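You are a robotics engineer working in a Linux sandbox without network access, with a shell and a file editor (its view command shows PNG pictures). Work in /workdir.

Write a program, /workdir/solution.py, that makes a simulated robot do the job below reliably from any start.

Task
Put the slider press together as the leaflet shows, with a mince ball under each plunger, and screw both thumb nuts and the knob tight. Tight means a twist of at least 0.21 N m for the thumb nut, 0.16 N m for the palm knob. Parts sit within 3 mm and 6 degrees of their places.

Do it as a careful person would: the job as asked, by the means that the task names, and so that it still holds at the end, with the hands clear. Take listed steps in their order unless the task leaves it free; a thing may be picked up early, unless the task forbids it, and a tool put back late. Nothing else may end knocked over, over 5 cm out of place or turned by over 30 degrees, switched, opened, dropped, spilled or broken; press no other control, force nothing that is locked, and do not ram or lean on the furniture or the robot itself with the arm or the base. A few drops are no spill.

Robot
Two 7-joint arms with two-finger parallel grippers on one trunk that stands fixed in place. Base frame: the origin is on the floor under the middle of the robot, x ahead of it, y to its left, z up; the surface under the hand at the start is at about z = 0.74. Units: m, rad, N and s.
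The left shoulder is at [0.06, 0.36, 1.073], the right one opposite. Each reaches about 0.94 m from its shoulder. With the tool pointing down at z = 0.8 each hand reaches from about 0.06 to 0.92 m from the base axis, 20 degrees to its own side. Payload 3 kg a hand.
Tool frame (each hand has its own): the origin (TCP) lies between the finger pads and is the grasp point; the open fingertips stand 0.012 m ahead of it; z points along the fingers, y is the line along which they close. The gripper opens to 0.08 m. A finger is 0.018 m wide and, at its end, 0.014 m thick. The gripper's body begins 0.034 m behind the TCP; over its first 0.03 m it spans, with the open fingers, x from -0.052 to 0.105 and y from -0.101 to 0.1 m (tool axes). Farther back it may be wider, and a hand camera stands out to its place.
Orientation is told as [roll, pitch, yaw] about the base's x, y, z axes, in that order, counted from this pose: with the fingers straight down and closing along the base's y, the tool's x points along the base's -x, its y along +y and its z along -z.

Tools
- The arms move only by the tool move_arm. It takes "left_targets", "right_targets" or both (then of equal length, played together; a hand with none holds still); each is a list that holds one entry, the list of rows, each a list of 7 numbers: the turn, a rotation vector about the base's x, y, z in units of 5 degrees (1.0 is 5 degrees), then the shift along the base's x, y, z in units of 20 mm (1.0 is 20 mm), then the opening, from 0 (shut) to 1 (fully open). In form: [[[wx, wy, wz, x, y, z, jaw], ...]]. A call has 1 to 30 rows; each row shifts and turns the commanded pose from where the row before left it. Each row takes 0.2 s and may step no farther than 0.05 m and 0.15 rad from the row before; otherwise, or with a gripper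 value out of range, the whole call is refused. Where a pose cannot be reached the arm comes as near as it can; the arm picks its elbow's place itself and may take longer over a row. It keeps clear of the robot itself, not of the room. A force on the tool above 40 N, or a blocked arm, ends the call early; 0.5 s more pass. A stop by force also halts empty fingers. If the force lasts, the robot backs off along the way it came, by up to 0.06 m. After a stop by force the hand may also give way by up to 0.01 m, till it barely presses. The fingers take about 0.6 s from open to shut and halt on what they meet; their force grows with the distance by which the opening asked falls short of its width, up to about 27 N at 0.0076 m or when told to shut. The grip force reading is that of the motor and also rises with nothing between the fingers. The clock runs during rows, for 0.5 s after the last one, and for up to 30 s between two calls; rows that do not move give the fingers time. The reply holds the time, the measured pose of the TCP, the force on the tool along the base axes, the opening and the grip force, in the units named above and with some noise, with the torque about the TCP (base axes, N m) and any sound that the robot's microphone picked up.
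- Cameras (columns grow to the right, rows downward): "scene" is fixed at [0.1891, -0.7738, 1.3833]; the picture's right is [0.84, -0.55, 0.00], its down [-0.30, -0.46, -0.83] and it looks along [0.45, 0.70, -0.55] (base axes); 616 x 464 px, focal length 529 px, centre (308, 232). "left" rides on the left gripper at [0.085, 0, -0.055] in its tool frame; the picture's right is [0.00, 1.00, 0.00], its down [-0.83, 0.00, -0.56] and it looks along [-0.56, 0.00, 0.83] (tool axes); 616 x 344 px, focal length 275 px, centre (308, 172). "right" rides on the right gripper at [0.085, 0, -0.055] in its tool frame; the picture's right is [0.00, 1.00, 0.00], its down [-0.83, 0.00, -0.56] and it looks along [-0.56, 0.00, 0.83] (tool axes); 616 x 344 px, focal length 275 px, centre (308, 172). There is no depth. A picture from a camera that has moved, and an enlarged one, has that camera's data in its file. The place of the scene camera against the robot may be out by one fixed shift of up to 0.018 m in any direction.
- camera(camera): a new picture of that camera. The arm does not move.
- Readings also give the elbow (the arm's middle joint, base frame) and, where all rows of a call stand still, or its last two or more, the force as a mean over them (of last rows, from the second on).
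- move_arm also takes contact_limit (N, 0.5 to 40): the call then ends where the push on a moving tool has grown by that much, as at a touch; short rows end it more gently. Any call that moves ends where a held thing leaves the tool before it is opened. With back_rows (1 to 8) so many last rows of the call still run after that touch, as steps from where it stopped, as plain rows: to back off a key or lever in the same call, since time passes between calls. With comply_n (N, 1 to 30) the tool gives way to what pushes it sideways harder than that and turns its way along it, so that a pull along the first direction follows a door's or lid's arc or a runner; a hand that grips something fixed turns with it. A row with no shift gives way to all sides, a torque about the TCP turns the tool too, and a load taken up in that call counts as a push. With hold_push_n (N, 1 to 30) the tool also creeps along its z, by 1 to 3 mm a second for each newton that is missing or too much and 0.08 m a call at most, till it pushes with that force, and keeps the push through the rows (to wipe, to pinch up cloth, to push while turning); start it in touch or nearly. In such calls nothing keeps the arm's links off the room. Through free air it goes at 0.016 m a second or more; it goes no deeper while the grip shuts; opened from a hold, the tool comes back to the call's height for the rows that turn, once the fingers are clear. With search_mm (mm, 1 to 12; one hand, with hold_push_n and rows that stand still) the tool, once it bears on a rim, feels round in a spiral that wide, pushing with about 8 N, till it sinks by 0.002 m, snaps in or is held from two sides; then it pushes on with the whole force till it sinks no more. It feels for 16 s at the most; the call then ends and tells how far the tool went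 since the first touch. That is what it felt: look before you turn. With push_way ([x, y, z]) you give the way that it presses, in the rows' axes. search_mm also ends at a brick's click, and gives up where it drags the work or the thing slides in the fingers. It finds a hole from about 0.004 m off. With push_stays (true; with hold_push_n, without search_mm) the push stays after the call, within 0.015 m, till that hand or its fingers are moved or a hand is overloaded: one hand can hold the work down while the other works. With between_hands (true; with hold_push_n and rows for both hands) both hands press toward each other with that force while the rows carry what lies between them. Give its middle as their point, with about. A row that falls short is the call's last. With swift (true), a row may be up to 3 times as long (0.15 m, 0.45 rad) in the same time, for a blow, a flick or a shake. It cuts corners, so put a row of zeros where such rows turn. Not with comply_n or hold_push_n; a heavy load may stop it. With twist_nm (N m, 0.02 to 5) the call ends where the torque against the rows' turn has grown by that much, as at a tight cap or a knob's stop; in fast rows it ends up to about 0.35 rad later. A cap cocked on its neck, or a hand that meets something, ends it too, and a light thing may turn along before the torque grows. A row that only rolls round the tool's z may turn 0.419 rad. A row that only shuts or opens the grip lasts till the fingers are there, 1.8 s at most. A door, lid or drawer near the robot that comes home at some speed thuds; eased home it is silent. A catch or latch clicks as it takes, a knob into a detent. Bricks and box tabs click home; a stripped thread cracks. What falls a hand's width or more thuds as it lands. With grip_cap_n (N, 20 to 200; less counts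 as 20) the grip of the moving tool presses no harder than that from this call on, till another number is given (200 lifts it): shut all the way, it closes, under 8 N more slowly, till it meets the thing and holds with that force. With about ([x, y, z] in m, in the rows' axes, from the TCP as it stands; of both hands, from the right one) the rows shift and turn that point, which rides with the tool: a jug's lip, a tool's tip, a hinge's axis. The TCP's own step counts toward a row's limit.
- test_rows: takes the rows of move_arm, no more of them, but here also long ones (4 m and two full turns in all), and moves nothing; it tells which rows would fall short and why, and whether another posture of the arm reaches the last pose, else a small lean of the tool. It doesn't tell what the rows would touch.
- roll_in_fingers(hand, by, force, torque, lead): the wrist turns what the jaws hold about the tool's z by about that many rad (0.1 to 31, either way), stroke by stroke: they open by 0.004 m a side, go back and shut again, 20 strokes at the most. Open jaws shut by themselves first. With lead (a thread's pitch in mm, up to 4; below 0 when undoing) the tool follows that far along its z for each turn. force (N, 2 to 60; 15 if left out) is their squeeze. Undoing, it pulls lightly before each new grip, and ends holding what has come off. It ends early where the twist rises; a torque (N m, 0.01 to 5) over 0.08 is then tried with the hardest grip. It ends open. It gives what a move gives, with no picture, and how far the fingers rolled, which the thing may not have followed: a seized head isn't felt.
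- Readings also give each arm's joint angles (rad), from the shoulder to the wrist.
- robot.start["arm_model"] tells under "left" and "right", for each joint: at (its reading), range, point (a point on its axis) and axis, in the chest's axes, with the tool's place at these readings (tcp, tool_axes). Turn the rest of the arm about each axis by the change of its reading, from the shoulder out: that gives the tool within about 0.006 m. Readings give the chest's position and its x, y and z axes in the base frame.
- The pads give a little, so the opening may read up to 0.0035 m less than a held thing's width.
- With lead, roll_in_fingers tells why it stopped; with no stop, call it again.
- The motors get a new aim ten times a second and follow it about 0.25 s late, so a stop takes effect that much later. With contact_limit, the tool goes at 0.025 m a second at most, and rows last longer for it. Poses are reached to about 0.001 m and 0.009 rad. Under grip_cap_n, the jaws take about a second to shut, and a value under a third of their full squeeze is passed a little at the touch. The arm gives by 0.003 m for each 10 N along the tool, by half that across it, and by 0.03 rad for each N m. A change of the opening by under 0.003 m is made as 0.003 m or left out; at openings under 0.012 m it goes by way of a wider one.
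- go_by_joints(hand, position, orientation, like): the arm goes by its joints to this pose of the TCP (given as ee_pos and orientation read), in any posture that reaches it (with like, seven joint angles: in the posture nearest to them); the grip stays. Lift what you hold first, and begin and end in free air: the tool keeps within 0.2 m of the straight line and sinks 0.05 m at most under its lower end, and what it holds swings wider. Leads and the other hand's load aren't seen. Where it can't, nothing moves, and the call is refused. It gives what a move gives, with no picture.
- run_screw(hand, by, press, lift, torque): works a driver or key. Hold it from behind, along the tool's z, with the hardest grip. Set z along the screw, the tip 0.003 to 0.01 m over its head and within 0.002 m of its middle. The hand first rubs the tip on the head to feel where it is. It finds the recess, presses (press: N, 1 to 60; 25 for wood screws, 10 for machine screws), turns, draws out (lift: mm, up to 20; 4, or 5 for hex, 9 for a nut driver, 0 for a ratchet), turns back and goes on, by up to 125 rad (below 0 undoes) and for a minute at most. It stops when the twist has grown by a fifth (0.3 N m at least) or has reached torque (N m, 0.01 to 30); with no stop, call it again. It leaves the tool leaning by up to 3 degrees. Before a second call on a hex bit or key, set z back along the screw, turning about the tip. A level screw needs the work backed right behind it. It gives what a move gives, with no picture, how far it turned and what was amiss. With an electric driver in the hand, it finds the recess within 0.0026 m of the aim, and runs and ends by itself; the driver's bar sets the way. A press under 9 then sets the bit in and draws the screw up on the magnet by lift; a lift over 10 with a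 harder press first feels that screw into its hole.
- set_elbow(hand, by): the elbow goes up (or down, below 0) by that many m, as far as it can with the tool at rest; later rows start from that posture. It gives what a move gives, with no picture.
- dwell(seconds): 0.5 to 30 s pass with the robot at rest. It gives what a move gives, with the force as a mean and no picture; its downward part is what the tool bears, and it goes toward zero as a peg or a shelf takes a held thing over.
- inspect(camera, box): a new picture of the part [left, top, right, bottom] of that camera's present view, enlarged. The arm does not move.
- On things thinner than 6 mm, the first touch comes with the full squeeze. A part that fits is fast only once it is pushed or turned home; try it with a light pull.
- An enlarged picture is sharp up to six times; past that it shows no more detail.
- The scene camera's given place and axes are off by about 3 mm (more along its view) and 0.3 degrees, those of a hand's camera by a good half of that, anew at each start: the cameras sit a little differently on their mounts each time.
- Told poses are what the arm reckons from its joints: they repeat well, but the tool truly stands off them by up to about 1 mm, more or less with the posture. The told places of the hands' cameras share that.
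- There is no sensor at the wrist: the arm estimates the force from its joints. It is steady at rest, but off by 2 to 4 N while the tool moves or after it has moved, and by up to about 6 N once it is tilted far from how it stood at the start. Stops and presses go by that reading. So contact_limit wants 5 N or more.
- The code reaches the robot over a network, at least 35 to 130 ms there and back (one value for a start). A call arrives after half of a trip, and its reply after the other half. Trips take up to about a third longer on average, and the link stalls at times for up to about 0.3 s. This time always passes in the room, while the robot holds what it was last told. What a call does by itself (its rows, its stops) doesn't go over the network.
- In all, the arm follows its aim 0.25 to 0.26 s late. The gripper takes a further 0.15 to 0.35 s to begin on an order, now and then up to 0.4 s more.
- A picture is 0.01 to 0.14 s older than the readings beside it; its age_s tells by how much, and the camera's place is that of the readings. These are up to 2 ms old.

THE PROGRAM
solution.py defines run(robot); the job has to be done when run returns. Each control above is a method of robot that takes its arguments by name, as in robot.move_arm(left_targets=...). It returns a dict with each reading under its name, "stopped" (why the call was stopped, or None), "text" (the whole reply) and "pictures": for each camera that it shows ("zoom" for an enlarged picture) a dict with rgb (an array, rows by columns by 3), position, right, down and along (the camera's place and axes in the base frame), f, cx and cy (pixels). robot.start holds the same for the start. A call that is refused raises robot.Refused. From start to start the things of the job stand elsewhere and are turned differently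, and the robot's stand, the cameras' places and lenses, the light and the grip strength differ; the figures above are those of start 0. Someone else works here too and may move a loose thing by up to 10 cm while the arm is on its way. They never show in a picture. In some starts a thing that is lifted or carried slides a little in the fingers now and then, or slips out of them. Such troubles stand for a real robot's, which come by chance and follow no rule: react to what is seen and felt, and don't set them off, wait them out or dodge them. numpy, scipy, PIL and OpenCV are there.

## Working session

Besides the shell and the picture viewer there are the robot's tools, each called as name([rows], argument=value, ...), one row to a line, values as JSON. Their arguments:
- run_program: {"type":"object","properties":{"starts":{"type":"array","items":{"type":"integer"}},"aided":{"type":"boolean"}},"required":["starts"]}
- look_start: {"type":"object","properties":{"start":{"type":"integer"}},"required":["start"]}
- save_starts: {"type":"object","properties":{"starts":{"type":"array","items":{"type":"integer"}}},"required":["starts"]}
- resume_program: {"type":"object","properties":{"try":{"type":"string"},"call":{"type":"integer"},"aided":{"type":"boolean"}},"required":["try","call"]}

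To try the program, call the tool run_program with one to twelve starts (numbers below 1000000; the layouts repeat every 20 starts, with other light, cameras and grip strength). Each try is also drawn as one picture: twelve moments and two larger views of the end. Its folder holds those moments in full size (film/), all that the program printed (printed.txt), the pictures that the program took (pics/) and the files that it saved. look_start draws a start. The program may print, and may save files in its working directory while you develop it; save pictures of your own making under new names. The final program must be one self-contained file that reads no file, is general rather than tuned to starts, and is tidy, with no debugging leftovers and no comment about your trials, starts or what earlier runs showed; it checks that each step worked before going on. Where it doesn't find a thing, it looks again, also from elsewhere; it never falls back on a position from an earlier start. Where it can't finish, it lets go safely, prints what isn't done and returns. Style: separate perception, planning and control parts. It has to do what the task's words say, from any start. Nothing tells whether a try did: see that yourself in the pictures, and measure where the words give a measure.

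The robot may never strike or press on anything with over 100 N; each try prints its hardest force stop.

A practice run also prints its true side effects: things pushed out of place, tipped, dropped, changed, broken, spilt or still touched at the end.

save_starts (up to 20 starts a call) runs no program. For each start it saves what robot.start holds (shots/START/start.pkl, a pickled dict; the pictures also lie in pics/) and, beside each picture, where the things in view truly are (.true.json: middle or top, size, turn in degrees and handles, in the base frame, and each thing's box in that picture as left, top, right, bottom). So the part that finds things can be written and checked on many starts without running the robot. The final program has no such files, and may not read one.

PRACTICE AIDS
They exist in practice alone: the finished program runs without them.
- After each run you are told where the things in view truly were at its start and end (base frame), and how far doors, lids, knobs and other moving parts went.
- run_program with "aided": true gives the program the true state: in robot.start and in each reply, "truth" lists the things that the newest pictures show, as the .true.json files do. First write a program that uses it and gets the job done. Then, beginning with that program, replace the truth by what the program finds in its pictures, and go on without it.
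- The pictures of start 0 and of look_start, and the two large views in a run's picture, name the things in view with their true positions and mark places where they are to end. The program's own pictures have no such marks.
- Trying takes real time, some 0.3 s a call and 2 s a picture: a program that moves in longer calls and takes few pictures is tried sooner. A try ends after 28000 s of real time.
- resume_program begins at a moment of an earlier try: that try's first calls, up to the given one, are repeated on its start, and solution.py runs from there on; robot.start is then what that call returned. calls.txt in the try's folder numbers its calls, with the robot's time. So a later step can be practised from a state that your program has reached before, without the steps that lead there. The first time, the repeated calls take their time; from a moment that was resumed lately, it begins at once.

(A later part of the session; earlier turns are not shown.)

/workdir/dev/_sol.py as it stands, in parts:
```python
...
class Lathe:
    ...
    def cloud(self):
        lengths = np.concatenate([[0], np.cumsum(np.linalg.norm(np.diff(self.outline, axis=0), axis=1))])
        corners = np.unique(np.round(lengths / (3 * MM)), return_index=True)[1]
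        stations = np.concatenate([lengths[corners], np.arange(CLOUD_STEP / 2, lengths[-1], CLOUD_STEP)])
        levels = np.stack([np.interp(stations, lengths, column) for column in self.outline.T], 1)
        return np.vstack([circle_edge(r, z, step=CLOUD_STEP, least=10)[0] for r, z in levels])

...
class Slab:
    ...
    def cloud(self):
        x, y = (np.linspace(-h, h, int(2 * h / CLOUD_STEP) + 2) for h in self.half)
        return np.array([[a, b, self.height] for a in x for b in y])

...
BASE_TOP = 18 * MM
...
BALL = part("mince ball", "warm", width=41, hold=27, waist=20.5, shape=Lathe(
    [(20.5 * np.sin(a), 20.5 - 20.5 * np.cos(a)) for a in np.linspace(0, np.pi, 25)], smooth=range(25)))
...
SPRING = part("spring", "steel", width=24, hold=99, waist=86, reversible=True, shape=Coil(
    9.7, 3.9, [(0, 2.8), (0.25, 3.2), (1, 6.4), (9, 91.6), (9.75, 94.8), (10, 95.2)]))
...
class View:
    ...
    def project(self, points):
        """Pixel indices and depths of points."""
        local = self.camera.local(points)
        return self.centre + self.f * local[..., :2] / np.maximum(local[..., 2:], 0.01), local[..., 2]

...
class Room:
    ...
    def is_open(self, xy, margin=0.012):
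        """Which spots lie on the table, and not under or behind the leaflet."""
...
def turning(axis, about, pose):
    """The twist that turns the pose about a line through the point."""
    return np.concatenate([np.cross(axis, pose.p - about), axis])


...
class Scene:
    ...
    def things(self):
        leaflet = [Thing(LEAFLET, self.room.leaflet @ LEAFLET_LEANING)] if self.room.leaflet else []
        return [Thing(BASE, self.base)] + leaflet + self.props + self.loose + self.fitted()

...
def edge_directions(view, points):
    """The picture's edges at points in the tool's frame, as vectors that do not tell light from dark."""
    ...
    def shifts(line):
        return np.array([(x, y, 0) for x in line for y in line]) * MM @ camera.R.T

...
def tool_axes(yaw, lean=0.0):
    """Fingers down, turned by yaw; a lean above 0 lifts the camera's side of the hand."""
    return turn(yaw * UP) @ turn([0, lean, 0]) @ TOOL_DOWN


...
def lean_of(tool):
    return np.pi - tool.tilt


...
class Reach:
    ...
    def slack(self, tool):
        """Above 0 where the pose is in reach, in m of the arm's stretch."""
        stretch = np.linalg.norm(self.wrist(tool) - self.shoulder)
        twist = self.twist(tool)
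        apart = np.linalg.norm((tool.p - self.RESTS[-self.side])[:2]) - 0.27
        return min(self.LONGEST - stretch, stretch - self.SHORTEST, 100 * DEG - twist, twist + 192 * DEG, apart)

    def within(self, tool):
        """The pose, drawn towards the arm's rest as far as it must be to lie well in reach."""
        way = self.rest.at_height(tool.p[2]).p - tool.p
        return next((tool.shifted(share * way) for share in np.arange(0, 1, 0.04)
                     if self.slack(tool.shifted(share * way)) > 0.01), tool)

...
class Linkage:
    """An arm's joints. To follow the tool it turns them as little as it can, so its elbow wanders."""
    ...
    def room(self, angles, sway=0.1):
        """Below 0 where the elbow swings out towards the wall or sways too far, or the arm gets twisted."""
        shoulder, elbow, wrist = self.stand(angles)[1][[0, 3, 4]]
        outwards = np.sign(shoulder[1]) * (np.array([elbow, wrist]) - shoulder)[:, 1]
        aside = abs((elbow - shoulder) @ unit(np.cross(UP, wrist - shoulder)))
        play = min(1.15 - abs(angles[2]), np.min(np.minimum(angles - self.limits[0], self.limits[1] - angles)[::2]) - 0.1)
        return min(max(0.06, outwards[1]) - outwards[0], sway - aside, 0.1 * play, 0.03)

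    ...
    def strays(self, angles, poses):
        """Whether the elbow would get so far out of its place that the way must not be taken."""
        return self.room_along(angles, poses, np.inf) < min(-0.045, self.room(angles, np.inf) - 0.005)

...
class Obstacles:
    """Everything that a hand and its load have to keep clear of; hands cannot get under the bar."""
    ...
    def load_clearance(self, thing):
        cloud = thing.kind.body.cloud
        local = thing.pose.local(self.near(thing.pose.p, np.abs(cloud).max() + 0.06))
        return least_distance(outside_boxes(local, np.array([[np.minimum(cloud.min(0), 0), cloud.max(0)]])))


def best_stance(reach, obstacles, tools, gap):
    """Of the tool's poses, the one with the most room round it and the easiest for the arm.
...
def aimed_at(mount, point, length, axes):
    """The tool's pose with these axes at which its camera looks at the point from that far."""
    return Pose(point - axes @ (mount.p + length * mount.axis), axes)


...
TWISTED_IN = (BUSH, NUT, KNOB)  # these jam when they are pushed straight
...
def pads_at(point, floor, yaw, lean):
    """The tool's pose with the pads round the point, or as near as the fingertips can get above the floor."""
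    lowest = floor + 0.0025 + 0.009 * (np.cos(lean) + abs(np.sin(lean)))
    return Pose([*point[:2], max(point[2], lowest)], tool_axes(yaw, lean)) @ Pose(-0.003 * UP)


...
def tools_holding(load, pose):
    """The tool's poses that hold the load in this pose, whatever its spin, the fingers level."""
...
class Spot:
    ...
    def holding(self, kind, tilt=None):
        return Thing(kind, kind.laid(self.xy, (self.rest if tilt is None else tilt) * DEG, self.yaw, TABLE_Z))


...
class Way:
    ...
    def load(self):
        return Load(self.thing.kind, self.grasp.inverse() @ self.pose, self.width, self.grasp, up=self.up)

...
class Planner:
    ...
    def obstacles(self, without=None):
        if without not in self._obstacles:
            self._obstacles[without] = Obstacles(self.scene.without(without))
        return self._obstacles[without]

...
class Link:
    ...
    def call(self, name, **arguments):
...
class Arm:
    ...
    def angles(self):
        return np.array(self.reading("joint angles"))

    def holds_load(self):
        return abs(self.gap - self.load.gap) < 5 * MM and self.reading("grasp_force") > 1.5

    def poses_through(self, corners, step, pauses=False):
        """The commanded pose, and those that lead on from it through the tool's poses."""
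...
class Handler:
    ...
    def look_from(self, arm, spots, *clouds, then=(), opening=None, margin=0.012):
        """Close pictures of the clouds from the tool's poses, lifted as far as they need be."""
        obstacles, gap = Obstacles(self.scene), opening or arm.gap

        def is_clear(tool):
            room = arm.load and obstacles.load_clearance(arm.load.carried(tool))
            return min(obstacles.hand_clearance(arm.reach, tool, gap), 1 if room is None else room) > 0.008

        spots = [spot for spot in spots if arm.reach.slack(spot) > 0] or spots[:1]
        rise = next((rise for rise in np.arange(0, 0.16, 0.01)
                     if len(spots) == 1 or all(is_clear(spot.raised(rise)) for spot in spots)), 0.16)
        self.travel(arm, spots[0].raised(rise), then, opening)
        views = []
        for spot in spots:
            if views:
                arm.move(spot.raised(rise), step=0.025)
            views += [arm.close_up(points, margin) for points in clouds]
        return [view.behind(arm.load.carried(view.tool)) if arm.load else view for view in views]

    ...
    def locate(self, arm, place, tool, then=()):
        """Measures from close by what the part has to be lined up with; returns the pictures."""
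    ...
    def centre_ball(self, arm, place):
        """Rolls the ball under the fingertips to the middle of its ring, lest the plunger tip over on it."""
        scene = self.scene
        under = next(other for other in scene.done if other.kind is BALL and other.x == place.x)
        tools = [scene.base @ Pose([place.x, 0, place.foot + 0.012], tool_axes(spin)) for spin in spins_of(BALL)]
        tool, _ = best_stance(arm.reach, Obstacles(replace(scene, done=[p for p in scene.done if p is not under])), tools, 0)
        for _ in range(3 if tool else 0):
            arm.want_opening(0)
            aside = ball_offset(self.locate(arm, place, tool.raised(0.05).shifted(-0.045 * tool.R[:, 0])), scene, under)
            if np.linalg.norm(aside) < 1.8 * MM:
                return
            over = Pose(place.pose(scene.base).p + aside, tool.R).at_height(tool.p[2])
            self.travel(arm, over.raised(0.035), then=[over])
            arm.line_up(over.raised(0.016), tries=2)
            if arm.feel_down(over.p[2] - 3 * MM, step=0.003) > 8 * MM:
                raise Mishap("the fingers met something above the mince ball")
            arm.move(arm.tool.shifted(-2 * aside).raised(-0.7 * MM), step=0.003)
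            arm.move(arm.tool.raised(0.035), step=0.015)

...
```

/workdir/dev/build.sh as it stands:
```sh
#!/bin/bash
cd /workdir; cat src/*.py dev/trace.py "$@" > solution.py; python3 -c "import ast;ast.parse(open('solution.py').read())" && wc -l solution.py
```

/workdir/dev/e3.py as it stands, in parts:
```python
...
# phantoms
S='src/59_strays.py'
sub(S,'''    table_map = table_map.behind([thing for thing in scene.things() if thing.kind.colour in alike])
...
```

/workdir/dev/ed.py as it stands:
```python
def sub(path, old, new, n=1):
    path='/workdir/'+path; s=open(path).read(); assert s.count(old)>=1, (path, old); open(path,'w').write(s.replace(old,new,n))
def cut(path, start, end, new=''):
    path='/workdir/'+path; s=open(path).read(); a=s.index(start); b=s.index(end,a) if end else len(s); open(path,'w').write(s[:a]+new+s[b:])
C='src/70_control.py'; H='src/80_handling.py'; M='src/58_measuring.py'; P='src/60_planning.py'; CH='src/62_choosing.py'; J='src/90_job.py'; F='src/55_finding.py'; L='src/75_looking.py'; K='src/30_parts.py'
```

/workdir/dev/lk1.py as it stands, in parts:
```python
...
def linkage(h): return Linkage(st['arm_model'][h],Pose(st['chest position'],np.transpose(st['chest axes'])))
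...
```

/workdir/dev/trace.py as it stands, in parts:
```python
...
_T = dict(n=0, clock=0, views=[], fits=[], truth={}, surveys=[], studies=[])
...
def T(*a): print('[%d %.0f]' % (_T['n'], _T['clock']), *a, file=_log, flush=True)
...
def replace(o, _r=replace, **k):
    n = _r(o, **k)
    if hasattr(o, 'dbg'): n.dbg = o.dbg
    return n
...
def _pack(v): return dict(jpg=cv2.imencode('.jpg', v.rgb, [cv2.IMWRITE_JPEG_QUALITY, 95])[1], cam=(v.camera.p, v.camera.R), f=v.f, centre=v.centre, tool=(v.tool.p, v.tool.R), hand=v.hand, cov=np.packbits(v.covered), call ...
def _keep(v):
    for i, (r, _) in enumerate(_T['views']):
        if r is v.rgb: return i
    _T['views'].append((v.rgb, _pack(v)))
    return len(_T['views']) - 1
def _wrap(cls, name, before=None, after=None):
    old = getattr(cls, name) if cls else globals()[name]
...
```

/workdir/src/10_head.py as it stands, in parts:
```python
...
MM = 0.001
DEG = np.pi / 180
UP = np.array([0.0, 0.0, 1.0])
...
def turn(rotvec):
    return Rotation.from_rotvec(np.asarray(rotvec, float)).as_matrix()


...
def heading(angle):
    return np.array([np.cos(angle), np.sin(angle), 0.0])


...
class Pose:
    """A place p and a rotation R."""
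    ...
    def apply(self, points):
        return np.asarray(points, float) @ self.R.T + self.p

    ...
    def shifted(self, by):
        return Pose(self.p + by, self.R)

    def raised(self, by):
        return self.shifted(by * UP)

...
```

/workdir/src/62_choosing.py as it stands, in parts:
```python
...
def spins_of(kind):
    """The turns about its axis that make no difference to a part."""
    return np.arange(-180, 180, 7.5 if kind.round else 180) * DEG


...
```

```bash
cd /workdir; cat > dev/lint.py <<'E'
import ast,re,glob,collections
src=''.join(open(f).read() for f in sorted(glob.glob('/workdir/src/*.py')))
t=ast.parse(src); names=collections.Counter(re.findall(r'[A-Za-z_]\w*',src))
defs=[]
for n in ast.walk(t):
    if isinstance(n,(ast.FunctionDef,ast.ClassDef)): defs.append(n.name)
    if isinstance(n,(ast.Import,ast.ImportFrom)): defs+=[a.asname or a.name for a in n.names]
    if isinstance(n,ast.Name) and isinstance(n.ctx,ast.Store): defs.append(n.id)
    if isinstance(n,ast.Attribute) and isinstance(n.ctx,ast.Store): defs.append(n.attr)
print('once:',sorted({d for d in defs if names[d]==1}))
for f in ast.walk(t):
    if isinstance(f,ast.FunctionDef):
        st={n.id for n in ast.walk(f) if isinstance(n,ast.Name) and isinstance(n.ctx,ast.Store)}|{a.arg for a in f.args.args}
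        ld={n.id for n in ast.walk(f) if isinstance(n,ast.Name) and isinstance(n.ctx,ast.Load)}
        u=st-ld-{'_','self'}
        if u: print('unused in',f.name,u)
for f in sorted(glob.glob('/workdir/src/*.py')):
    for i,l in enumerate(open(f),1):
        if len(l)>121: print(f[13:],i,len(l)-1,l.rstrip())
E
python dev/lint.py; grep -h -E "^\s*#" src/*.py | grep -v ===== 
```

```text
once: ['__matmul__', 'heading']
unused in edges {'eye'}
58_measuring.py 56 122     pixels = np.clip(np.rint(view.project(view.tool.apply(points))[0]), 0, np.array(doubled.shape[1::-1]) - 1).astype(int)
58_measuring.py 73 127     then, now = edge_directions(before, points[None]), edge_directions(after, points + shifts(np.linspace(-4, 4, 33))[:, None])
59_strays.py 40 121         free += [(turning(axis, middle, pose), 0.2) for axis in pose.R.T[:2 if kind.round and kind is not SPRING else 3]]
59_strays.py 100 122     is_known = any(other.kind is kind and np.linalg.norm(other.middle - thing.middle) < 0.8 * min(kind.height, kind.girth)
60_planning.py 126 122         play = min(1.15 - abs(angles[2]), np.min(np.minimum(angles - self.limits[0], self.limits[1] - angles)[::2]) - 0.1)
62_choosing.py 115 123             yield pads_at(point + across * (spread.max() + spread.min()) / 2, cloud[:, 2].min(), yaw, lean), np.ptp(spread)
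62_choosing.py 278 121                 if obstacles.load_clearance(there) > 0.018 and self.scene.room.is_open(there.cloud()[:, :2], 0.03).all():
62_choosing.py 285 124         tools = [tool for yaw in yaws for tool in tools_holding(load, replace(spot, yaw=yaw).holding(load.kind, tilt).pose)]
70_control.py 46 122         self.linkage = Linkage(start["arm_model"][hand], Pose(start["chest position"], np.transpose(start["chest axes"])))
70_control.py 175 124         if "every row is in reach" not in test["text"] or self.linkage.strays(self.angles, self.poses_through(whole, 0.04)):
70_control.py 195 125         """Takes the open fingers to the point, with half a turn clockwise before them that is clear of the wrist's stops."""
70_control.py 202 122         reply = self.link.call("roll_in_fingers", hand=self.hand, by=np.pi, force=15, torque=0.08, lead=thread.pitch / MM)
75_looking.py 25 121         pose = arm.reach.within(aimed_at(arm.mount, base.apply(BASE_TOP * UP), length, tool_axes(yaw * DEG, lean * DEG)))
80_handling.py 231 125         tool, _ = best_stance(arm.reach, Obstacles(replace(scene, done=[p for p in scene.done if p is not under])), tools, 0)
80_handling.py 279 124         if place.kind in TWISTED_IN and (is_stuck or short > 2.5 * MM) and arm.holds_load() and lean_of(arm.tool) < 8 * DEG:
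# Geometry
# Models: shapes that can tell where their edges show, from the leaflet's parts
# Perception: pictures, and fitting a model's edges to them
# Perception: colours, and a map of the table from several pictures
# ln(red / green) and ln(blue / green), less the same for the table's green.
# Perception: what is known of the table, of the press and of a part in the fingers
# Perception: parts that have fallen, and may lie anyhow
# Planning: how a hand can stand, and the way from pose to pose
# Planning: where the parts go, which hand takes which, and what has to be moved first
# Control: one arm, its fingers and its camera
# Control: looking the table over
# Control: taking a part, putting it down and fitting it
# The job
```

```bash
cd /workdir; grep -n "heading" -B1 -A4 src/*.py | head -20; sed -n 108,116p src/62_choosing.py; sed -n 272,288p src/62_choosing.py; grep -n "def edges" -A3 src/20_shapes.py | head -30
```

```text
src/10_head.py-42-
src/10_head.py:43:def heading(angle):
src/10_head.py-44-    return np.array([np.cos(angle), np.sin(angle), 0.0])
src/10_head.py-45-
src/10_head.py-46-
src/10_head.py-47-def shortest_turn(a, b):
        thing = Thing(replace(BAR, body=alone(STUD)), thing.pose @ Pose(BAR.height * UP))
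    kind, cloud = thing.kind, thing.cloud()
    points = [thing.pose.apply(share * kind.height * UP) for share in ((0.5, 0.15, 0.85) if kind is SPRING else (0.5,))]
    for point, yaw in product(points, np.arange(-180, 180, 10) * DEG):
        across = tool_axes(yaw)[:, 1]
        spread = (cloud[np.abs((cloud - point) @ np.cross(UP, across)) < 0.02] - point) @ across
        for lean in np.array([0, 20, 35, 50, 60, -20, -30]) * DEG:
            yield pads_at(point + across * (spread.max() + spread.min()) / 2, cloud[:, 2].min(), yaw, lean), np.ptp(spread)

        for xy in grid[np.argsort(np.linalg.norm(grid - thing.middle[:2], axis=1))]:
            if np.linalg.norm(xy - used, axis=1).min() < 0.05 or len(obstacles.near(xy, 0.025)):
                continue
            yaws = [0] if thing.kind.round else thing.pose.yaw / DEG + np.array([0, 30, -30, 60, -60, 90])
            for spot in (Spot(xy, yaw * DEG, rest) for yaw in (range(0, 360, 20) if rest else yaws)):
                there = spot.holding(thing.kind)
                if obstacles.load_clearance(there) > 0.018 and self.scene.room.is_open(there.cloud()[:, :2], 0.03).all():
                    used.append(xy)
                    yield spot

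    def release(self, reach, load, spot, tilt, without=None):
        """The tool's pose in which to let go of the load at this tilt, to rest on the spot; or None."""
        yaws = np.arange(0, 360, 15) * DEG if tilt and not spot.rest else [spot.yaw]
        tools = [tool for yaw in yaws for tool in tools_holding(load, replace(spot, yaw=yaw).holding(load.kind, tilt).pose)]
        tools = [tool.raised(np.clip(TABLE_Z + 2 * MM - lowest_point(tool, load), 0, 4 * MM)) for tool in tools]
        tool, merit = best_stance(reach, self.obstacles(without), tools, opening_to_leave(load.gap))
        return tool if merit > 0.002 else None
86:    def edges(self, eye):
87-        circles = [circle_edge(r, z) for r, z in self.creases]
88-        return joined(circles + ([self._rim(eye)] if self.rim else []))
89-
--
124:    def edges(self, eye):
125-        corners = [[*(self.half * s), self.height] for s in ((1, 1), (-1, 1), (-1, -1), (1, -1))]
126-        return joined([line_edge(corners[i - 1], corners[i], 2.5 * EDGE_STEP) for i in range(4)]
127-                      + [circle_edge(self.hole_radius, self.height, (x, 0), EDGE_STEP / 2)
--
155:    def edges(self, eye):
156-        rays = unit(self.line - eye)
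157-        beside = self.wire * unit(np.cross(self.tangents, rays))
158-        points, tangents = joined((self.line + side * beside, self.tangents) for side in (1, -1))
```

```bash
cd /workdir/dev; python - <<'E'
from ed import *
ST='src/59_strays.py'
cut('src/10_head.py','def heading(angle):','def shortest_turn')
sub(M,'''    pixels = np.clip(np.rint(view.project(view.tool.apply(points))[0]), 0, np.array(doubled.shape[1::-1]) - 1).astype(int)
''','''    pixels = np.rint(view.project(view.tool.apply(points))[0]).astype(int)
    pixels = np.clip(pixels, 0, np.array(doubled.shape[1::-1]) - 1)
''')
sub(M,'''    then, now = edge_directions(before, points[None]), edge_directions(after, points + shifts(np.linspace(-4, 4, 33))[:, None])
''','''    then = edge_directions(before, points[None])
    now = edge_directions(after, points + shifts(np.linspace(-4, 4, 33))[:, None])
''')
sub(ST,'''        free += [(turning(axis, middle, pose), 0.2) for axis in pose.R.T[:2 if kind.round and kind is not SPRING else 3]]
''','''        axes = pose.R.T[:2 if kind.round and kind is not SPRING else 3]
        free += [(turning(axis, middle, pose), 0.2) for axis in axes]
''')
sub(ST,'''    is_known = any(other.kind is kind and np.linalg.norm(other.middle - thing.middle) < 0.8 * min(kind.height, kind.girth)
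                   for other in scene.things())
''','''    apart = min([np.linalg.norm(other.middle - thing.middle) for other in scene.things() if other.kind is kind] + [1])
    is_known = apart < 0.8 * min(kind.height, kind.girth)
''')
sub(P,'''        play = min(1.15 - abs(angles[2]), np.min(np.minimum(angles - self.limits[0], self.limits[1] - angles)[::2]) - 0.1)
''','''        to_stops = np.minimum(angles - self.limits[0], self.limits[1] - angles)
        play = min(1.15 - abs(angles[2]), to_stops[::2].min() - 0.1)
''')
sub(CH,'''        for lean in np.array([0, 20, 35, 50, 60, -20, -30]) * DEG:
            yield pads_at(point + across * (spread.max() + spread.min()) / 2, cloud[:, 2].min(), yaw, lean), np.ptp(spread)
''','''        middle = point + across * (spread.max() + spread.min()) / 2
        for lean in np.array([0, 20, 35, 50, 60, -20, -30]) * DEG:
            yield pads_at(middle, cloud[:, 2].min(), yaw, lean), np.ptp(spread)
''')
sub(CH,'''                if obstacles.load_clearance(there) > 0.018 and self.scene.room.is_open(there.cloud()[:, :2], 0.03).all():
''','''                if (obstacles.load_clearance(there) > 0.018
                        and self.scene.room.is_open(there.cloud()[:, :2], 0.03).all()):
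''')
sub(CH,'''        tools = [tool for yaw in yaws for tool in tools_holding(load, replace(spot, yaw=yaw).holding(load.kind, tilt).pose)]
''','''        poses = [replace(spot, yaw=yaw).holding(load.kind, tilt).pose for yaw in yaws]
        tools = [tool for pose in poses for tool in tools_holding(load, pose)]
''')
sub(C,'''        self.linkage = Linkage(start["arm_model"][hand], Pose(start["chest position"], np.transpose(start["chest axes"])))
''','''        chest = Pose(start["chest position"], np.transpose(start["chest axes"]))
        self.linkage = Linkage(start["arm_model"][hand], chest)
''')
sub(C,'''        if "every row is in reach" not in test["text"] or self.linkage.strays(self.angles, self.poses_through(whole, 0.04)):
''','''        in_reach = "every row is in reach" in test["text"]
        if not in_reach or self.linkage.strays(self.angles, self.poses_through(whole, 0.04)):
''')
sub(C,'''"""Takes the open fingers to the point, with half a turn clockwise before them that is clear of the wrist's stops."""''','''"""Takes the open fingers to the point, so that the wrist is free to turn clockwise by half a turn."""''')
sub(C,'''        reply = self.link.call("roll_in_fingers", hand=self.hand, by=np.pi, force=15, torque=0.08, lead=thread.pitch / MM)
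''','''        reply = self.link.call("roll_in_fingers", hand=self.hand, by=np.pi, force=15, torque=0.08,
                               lead=thread.pitch / MM)
''')
sub(L,'''        pose = arm.reach.within(aimed_at(arm.mount, base.apply(BASE_TOP * UP), length, tool_axes(yaw * DEG, lean * DEG)))
''','''        axes = tool_axes(yaw * DEG, lean * DEG)
        pose = arm.reach.within(aimed_at(arm.mount, base.apply(BASE_TOP * UP), length, axes))
''')
sub(H,'''        tool, _ = best_stance(arm.reach, Obstacles(replace(scene, done=[p for p in scene.done if p is not under])), tools, 0)
''','''        others = [other for other in scene.done if other is not under]
        tool, _ = best_stance(arm.reach, Obstacles(replace(scene, done=others)), tools, 0)
''')
sub(H,'''        if place.kind in TWISTED_IN and (is_stuck or short > 2.5 * MM) and arm.holds_load() and lean_of(arm.tool) < 8 * DEG:
''','''        can_twist = place.kind in TWISTED_IN and arm.holds_load() and lean_of(arm.tool) < 8 * DEG
        if can_twist and (is_stuck or short > 2.5 * MM):
''')
sub(H,'''        spots = [spot for spot in spots if arm.reach.slack(spot) > 0] or spots[:1]
''','''        spots = [spot for spot in spots if arm.reach.slack(spot) > 0] or [arm.reach.within(spots[0])]
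''')
sub('dev/trace.py','''    _T['views'].append((v.rgb, _pack(v)))
''','''    _T['views'].append((v.rgb, _pack(v)))
    if len(_T['views']) > 12: _T['views'][-13] = (None, _T['views'][-13][1])
''')
E
python lint.py; grep -n "look_from" ../src/*.py | cut -c1-170
```

```text
once: ['__matmul__']
unused in edges {'eye'}
../src/80_handling.py:31:    def look_from(self, arm, spots, *clouds, then=(), opening=None, margin=0.012):
../src/80_handling.py:93:        views = self.look_from(arm, spots, thing.cloud(), then=[way.grasp], opening=way.opening, margin=0.015)
../src/80_handling.py:182:        views = self.look_from(arm, spots, extent, then=then, margin=0.008)
../src/80_handling.py:196:        views = self.look_from(arm, either_side(middle, 0.05), *tops, margin=0.004)
```

```bash
cd /workdir/dev; python - <<'E'
from ed import *
sub(H,'''or [arm.reach.within(spots[0])]
''','''or spots[:1]
''')
sub(H,'''        tools = [scene.base @ Pose([place.x, 0, place.foot + 0.012], tool_axes(spin)) for spin in spins_of(BALL)]
''','''        lookout = Pose([-0.045, 0, -0.05])
        tools = [scene.base @ Pose([place.x, 0, place.foot + 0.012], tool_axes(spin)) for spin in spins_of(BALL)]
        tools = [tool for tool in tools if arm.reach.slack((tool @ lookout).raised(0.04)) > 0.005] or tools
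''')
sub(H,'''self.locate(arm, place, tool.raised(0.05).shifted(-0.045 * tool.R[:, 0]))''','''self.locate(arm, place, tool @ lookout)''')
E
grep -n "def spins_of" -A8 ../src/62_choosing.py; grep -n "class Pose" -A22 ../src/10_head.py | head -40; sed -n 1,105p ../src/62_choosing.py
```

```text
65:def spins_of(kind):
66-    """The turns about its axis that make no difference to a part."""
67-    return np.arange(-180, 180, 7.5 if kind.round else 180) * DEG
68-
69-
70-def opening_to_take(width):
71-    return min(width + 0.014, FULL_OPENING)
72-
73-
51:class Pose:
52-    """A place p and a rotation R."""
53-
54-    def __init__(self, p=(0.0, 0.0, 0.0), R=None):
55-        self.p = np.array(p, float)
56-        self.R = np.eye(3) if R is None else np.array(R, float)
57-
58-    def __matmul__(self, other):
59-        return Pose(self.p + self.R @ other.p, self.R @ other.R)
60-
61-    def inverse(self):
62-        return Pose(-self.R.T @ self.p, self.R.T)
63-
64-    def apply(self, points):
65-        return np.asarray(points, float) @ self.R.T + self.p
66-
67-    def local(self, points):
68-        return (np.asarray(points, float) - self.p) @ self.R
69-
70-    def shifted(self, by):
71-        return Pose(self.p + by, self.R)
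72-
73-    def raised(self, by):


# ======================================================================================
# Planning: where the parts go, which hand takes which, and what has to be moved first
# ======================================================================================

@dataclass(eq=False)
class Place:
    """Where a part belongs on the base. The heights are those of the part's foot.

    It ends at foot, first meets its guide at mouth, and is lowered to stop, or till the TCP is
    at floor.
    """
    kind: Kind
    x: float
    foot: float
    mouth: float
    stop: float
    floor: float

    def pose(self, base, height=None, spin=0.0):
        return base @ upright(self.x, 0, self.foot if height is None else height, spin)

    def release_height(self, grip):
        return max(self.stop, self.floor - grip.inverse().p[2])

    def has_on_its_axis(self, base, thing):
        x, y, z = self.pose(base).local(thing.pose.p)
        return (thing.kind is self.kind and (thing.pose.tilt < 5 * DEG or self.kind is BALL)
                and np.hypot(x, y) < (10 if self.kind is BALL else 3.5) * MM and self.foot + z < self.mouth + 3 * MM)

    def has_begun(self, base, thing):
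        """Whether a part that is twisted in stands on its thread, or sticks in its hole."""
        above = self.pose(base).local(thing.pose.p)[2]
        return self.has_on_its_axis(base, thing) and (self.kind in THREADS or self.kind is BUSH and above < 11 * MM)

    def holds(self, base, thing):
        """Whether the thing sits in this place."""
        above = self.pose(base).local(thing.pose.p)[2]
        slack = 0.03 if self.kind is BALL else 4.5 * MM if self.kind in TWISTED_IN else 3 * MM
        return self.has_on_its_axis(base, thing) and abs(above) < slack


def leaflet_steps():
    """The leaflet's steps in their order, each with its places."""
    seats, posts = [k * SEAT_PITCH for k in (0, -1, 1)], [-POST_X, POST_X]
    steps = [(DISC, seats, 18, 21, 17, 0), (RING, seats, 18, 30, 17, 0), (BALL, seats, 30, 84, 0, 98.5),
             (PLUNGER, seats, 70.5, 84, 71.5, 0), (SPRING, posts, 18, 155, 18, 124),
             (BAR, [0], 116, 155, 116.5, 0), (BUSH, posts, 117.5, 155, 117.5, 143),
             (NUT, posts, 138.5, 155, 147, 0), (KNOB, [0], 129.5, 141.5, 137, 0)]
    return [[Place(kind, x, *(np.array(heights) * MM)) for x in xs] for kind, xs, *heights in steps]


@dataclass
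class Thread:
    """squeeze is the grip under which the fingers slip at about twice the twist that the part needs."""
    pitch: float
    squeeze: float


THREADS = {NUT: Thread(1.25 * MM, 30), KNOB: Thread(1.25 * MM, 20)}
TWISTED_IN = (BUSH, NUT, KNOB)  # these jam when they are pushed straight


def spins_of(kind):
    """The turns about its axis that make no difference to a part."""
    return np.arange(-180, 180, 7.5 if kind.round else 180) * DEG


def opening_to_take(width):
    return min(width + 0.014, FULL_OPENING)


def opening_to_leave(width):
    return width + 0.008


def pads_at(point, floor, yaw, lean):
    """The tool's pose with the pads round the point, or as near as the fingertips can get above the floor."""
    lowest = floor + 0.0025 + 0.009 * (np.cos(lean) + abs(np.sin(lean)))
    return Pose([*point[:2], max(point[2], lowest)], tool_axes(yaw, lean)) @ Pose(-0.003 * UP)


def holds(thing):
    """Groups of the tool's poses on a thing, the plainest first, each with the thing's pose.

    Within a group the thing sits alike in the fingers.
    """
    kind, pose = thing.kind, thing.pose
    if thing.stands:
        for lean in np.array([0, -15, 15, -30, 30, 45]) * DEG:
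            point = (kind.hold + 0.004 * abs(np.sin(lean))) * UP
            yield pose, [pose @ Pose(point, tool_axes(spin, lean)) for spin in spins_of(kind)]
        return
    floor = thing.cloud()[:, 2].min()
    for end in [pose, kind.reversed(pose)][:1 + kind.reversible]:
        towards = np.arctan2(end.axis[1], end.axis[0])
        for lean in np.array([0, 20, 35, 45, 50, 55, 60, -20, -25, -30, -35]) * DEG:
            point = thing.middle if lean == 0 and kind.reversible else end.apply(kind.waist * UP)
            yaws = (spins_of(kind) if end.tilt > 170 * DEG
                    else [towards, towards + np.pi][int(lean < 0):2 - int(lean > 0)])
            yield end, [pads_at(point, floor, yaw, lean) for yaw in yaws]


def pinches(thing):
```

```bash
cd /workdir; python dev/lint.py; dev/build.sh; cat > dev/mon.sh <<'E'
#!/bin/bash
while true; do echo "$(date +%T) $(free -m | awk '/Mem/{print $3}') $(ps -eo rss,comm | awk '$1>60000{printf "%d ", $1/1024}')"; sleep 20; done
E
chmod +x dev/mon.sh; nohup setsid dev/mon.sh > /tmp/mon.log 2>&1 &
```

```text
once: ['__matmul__']
unused in edges {'eye'}
2826 solution.py
```

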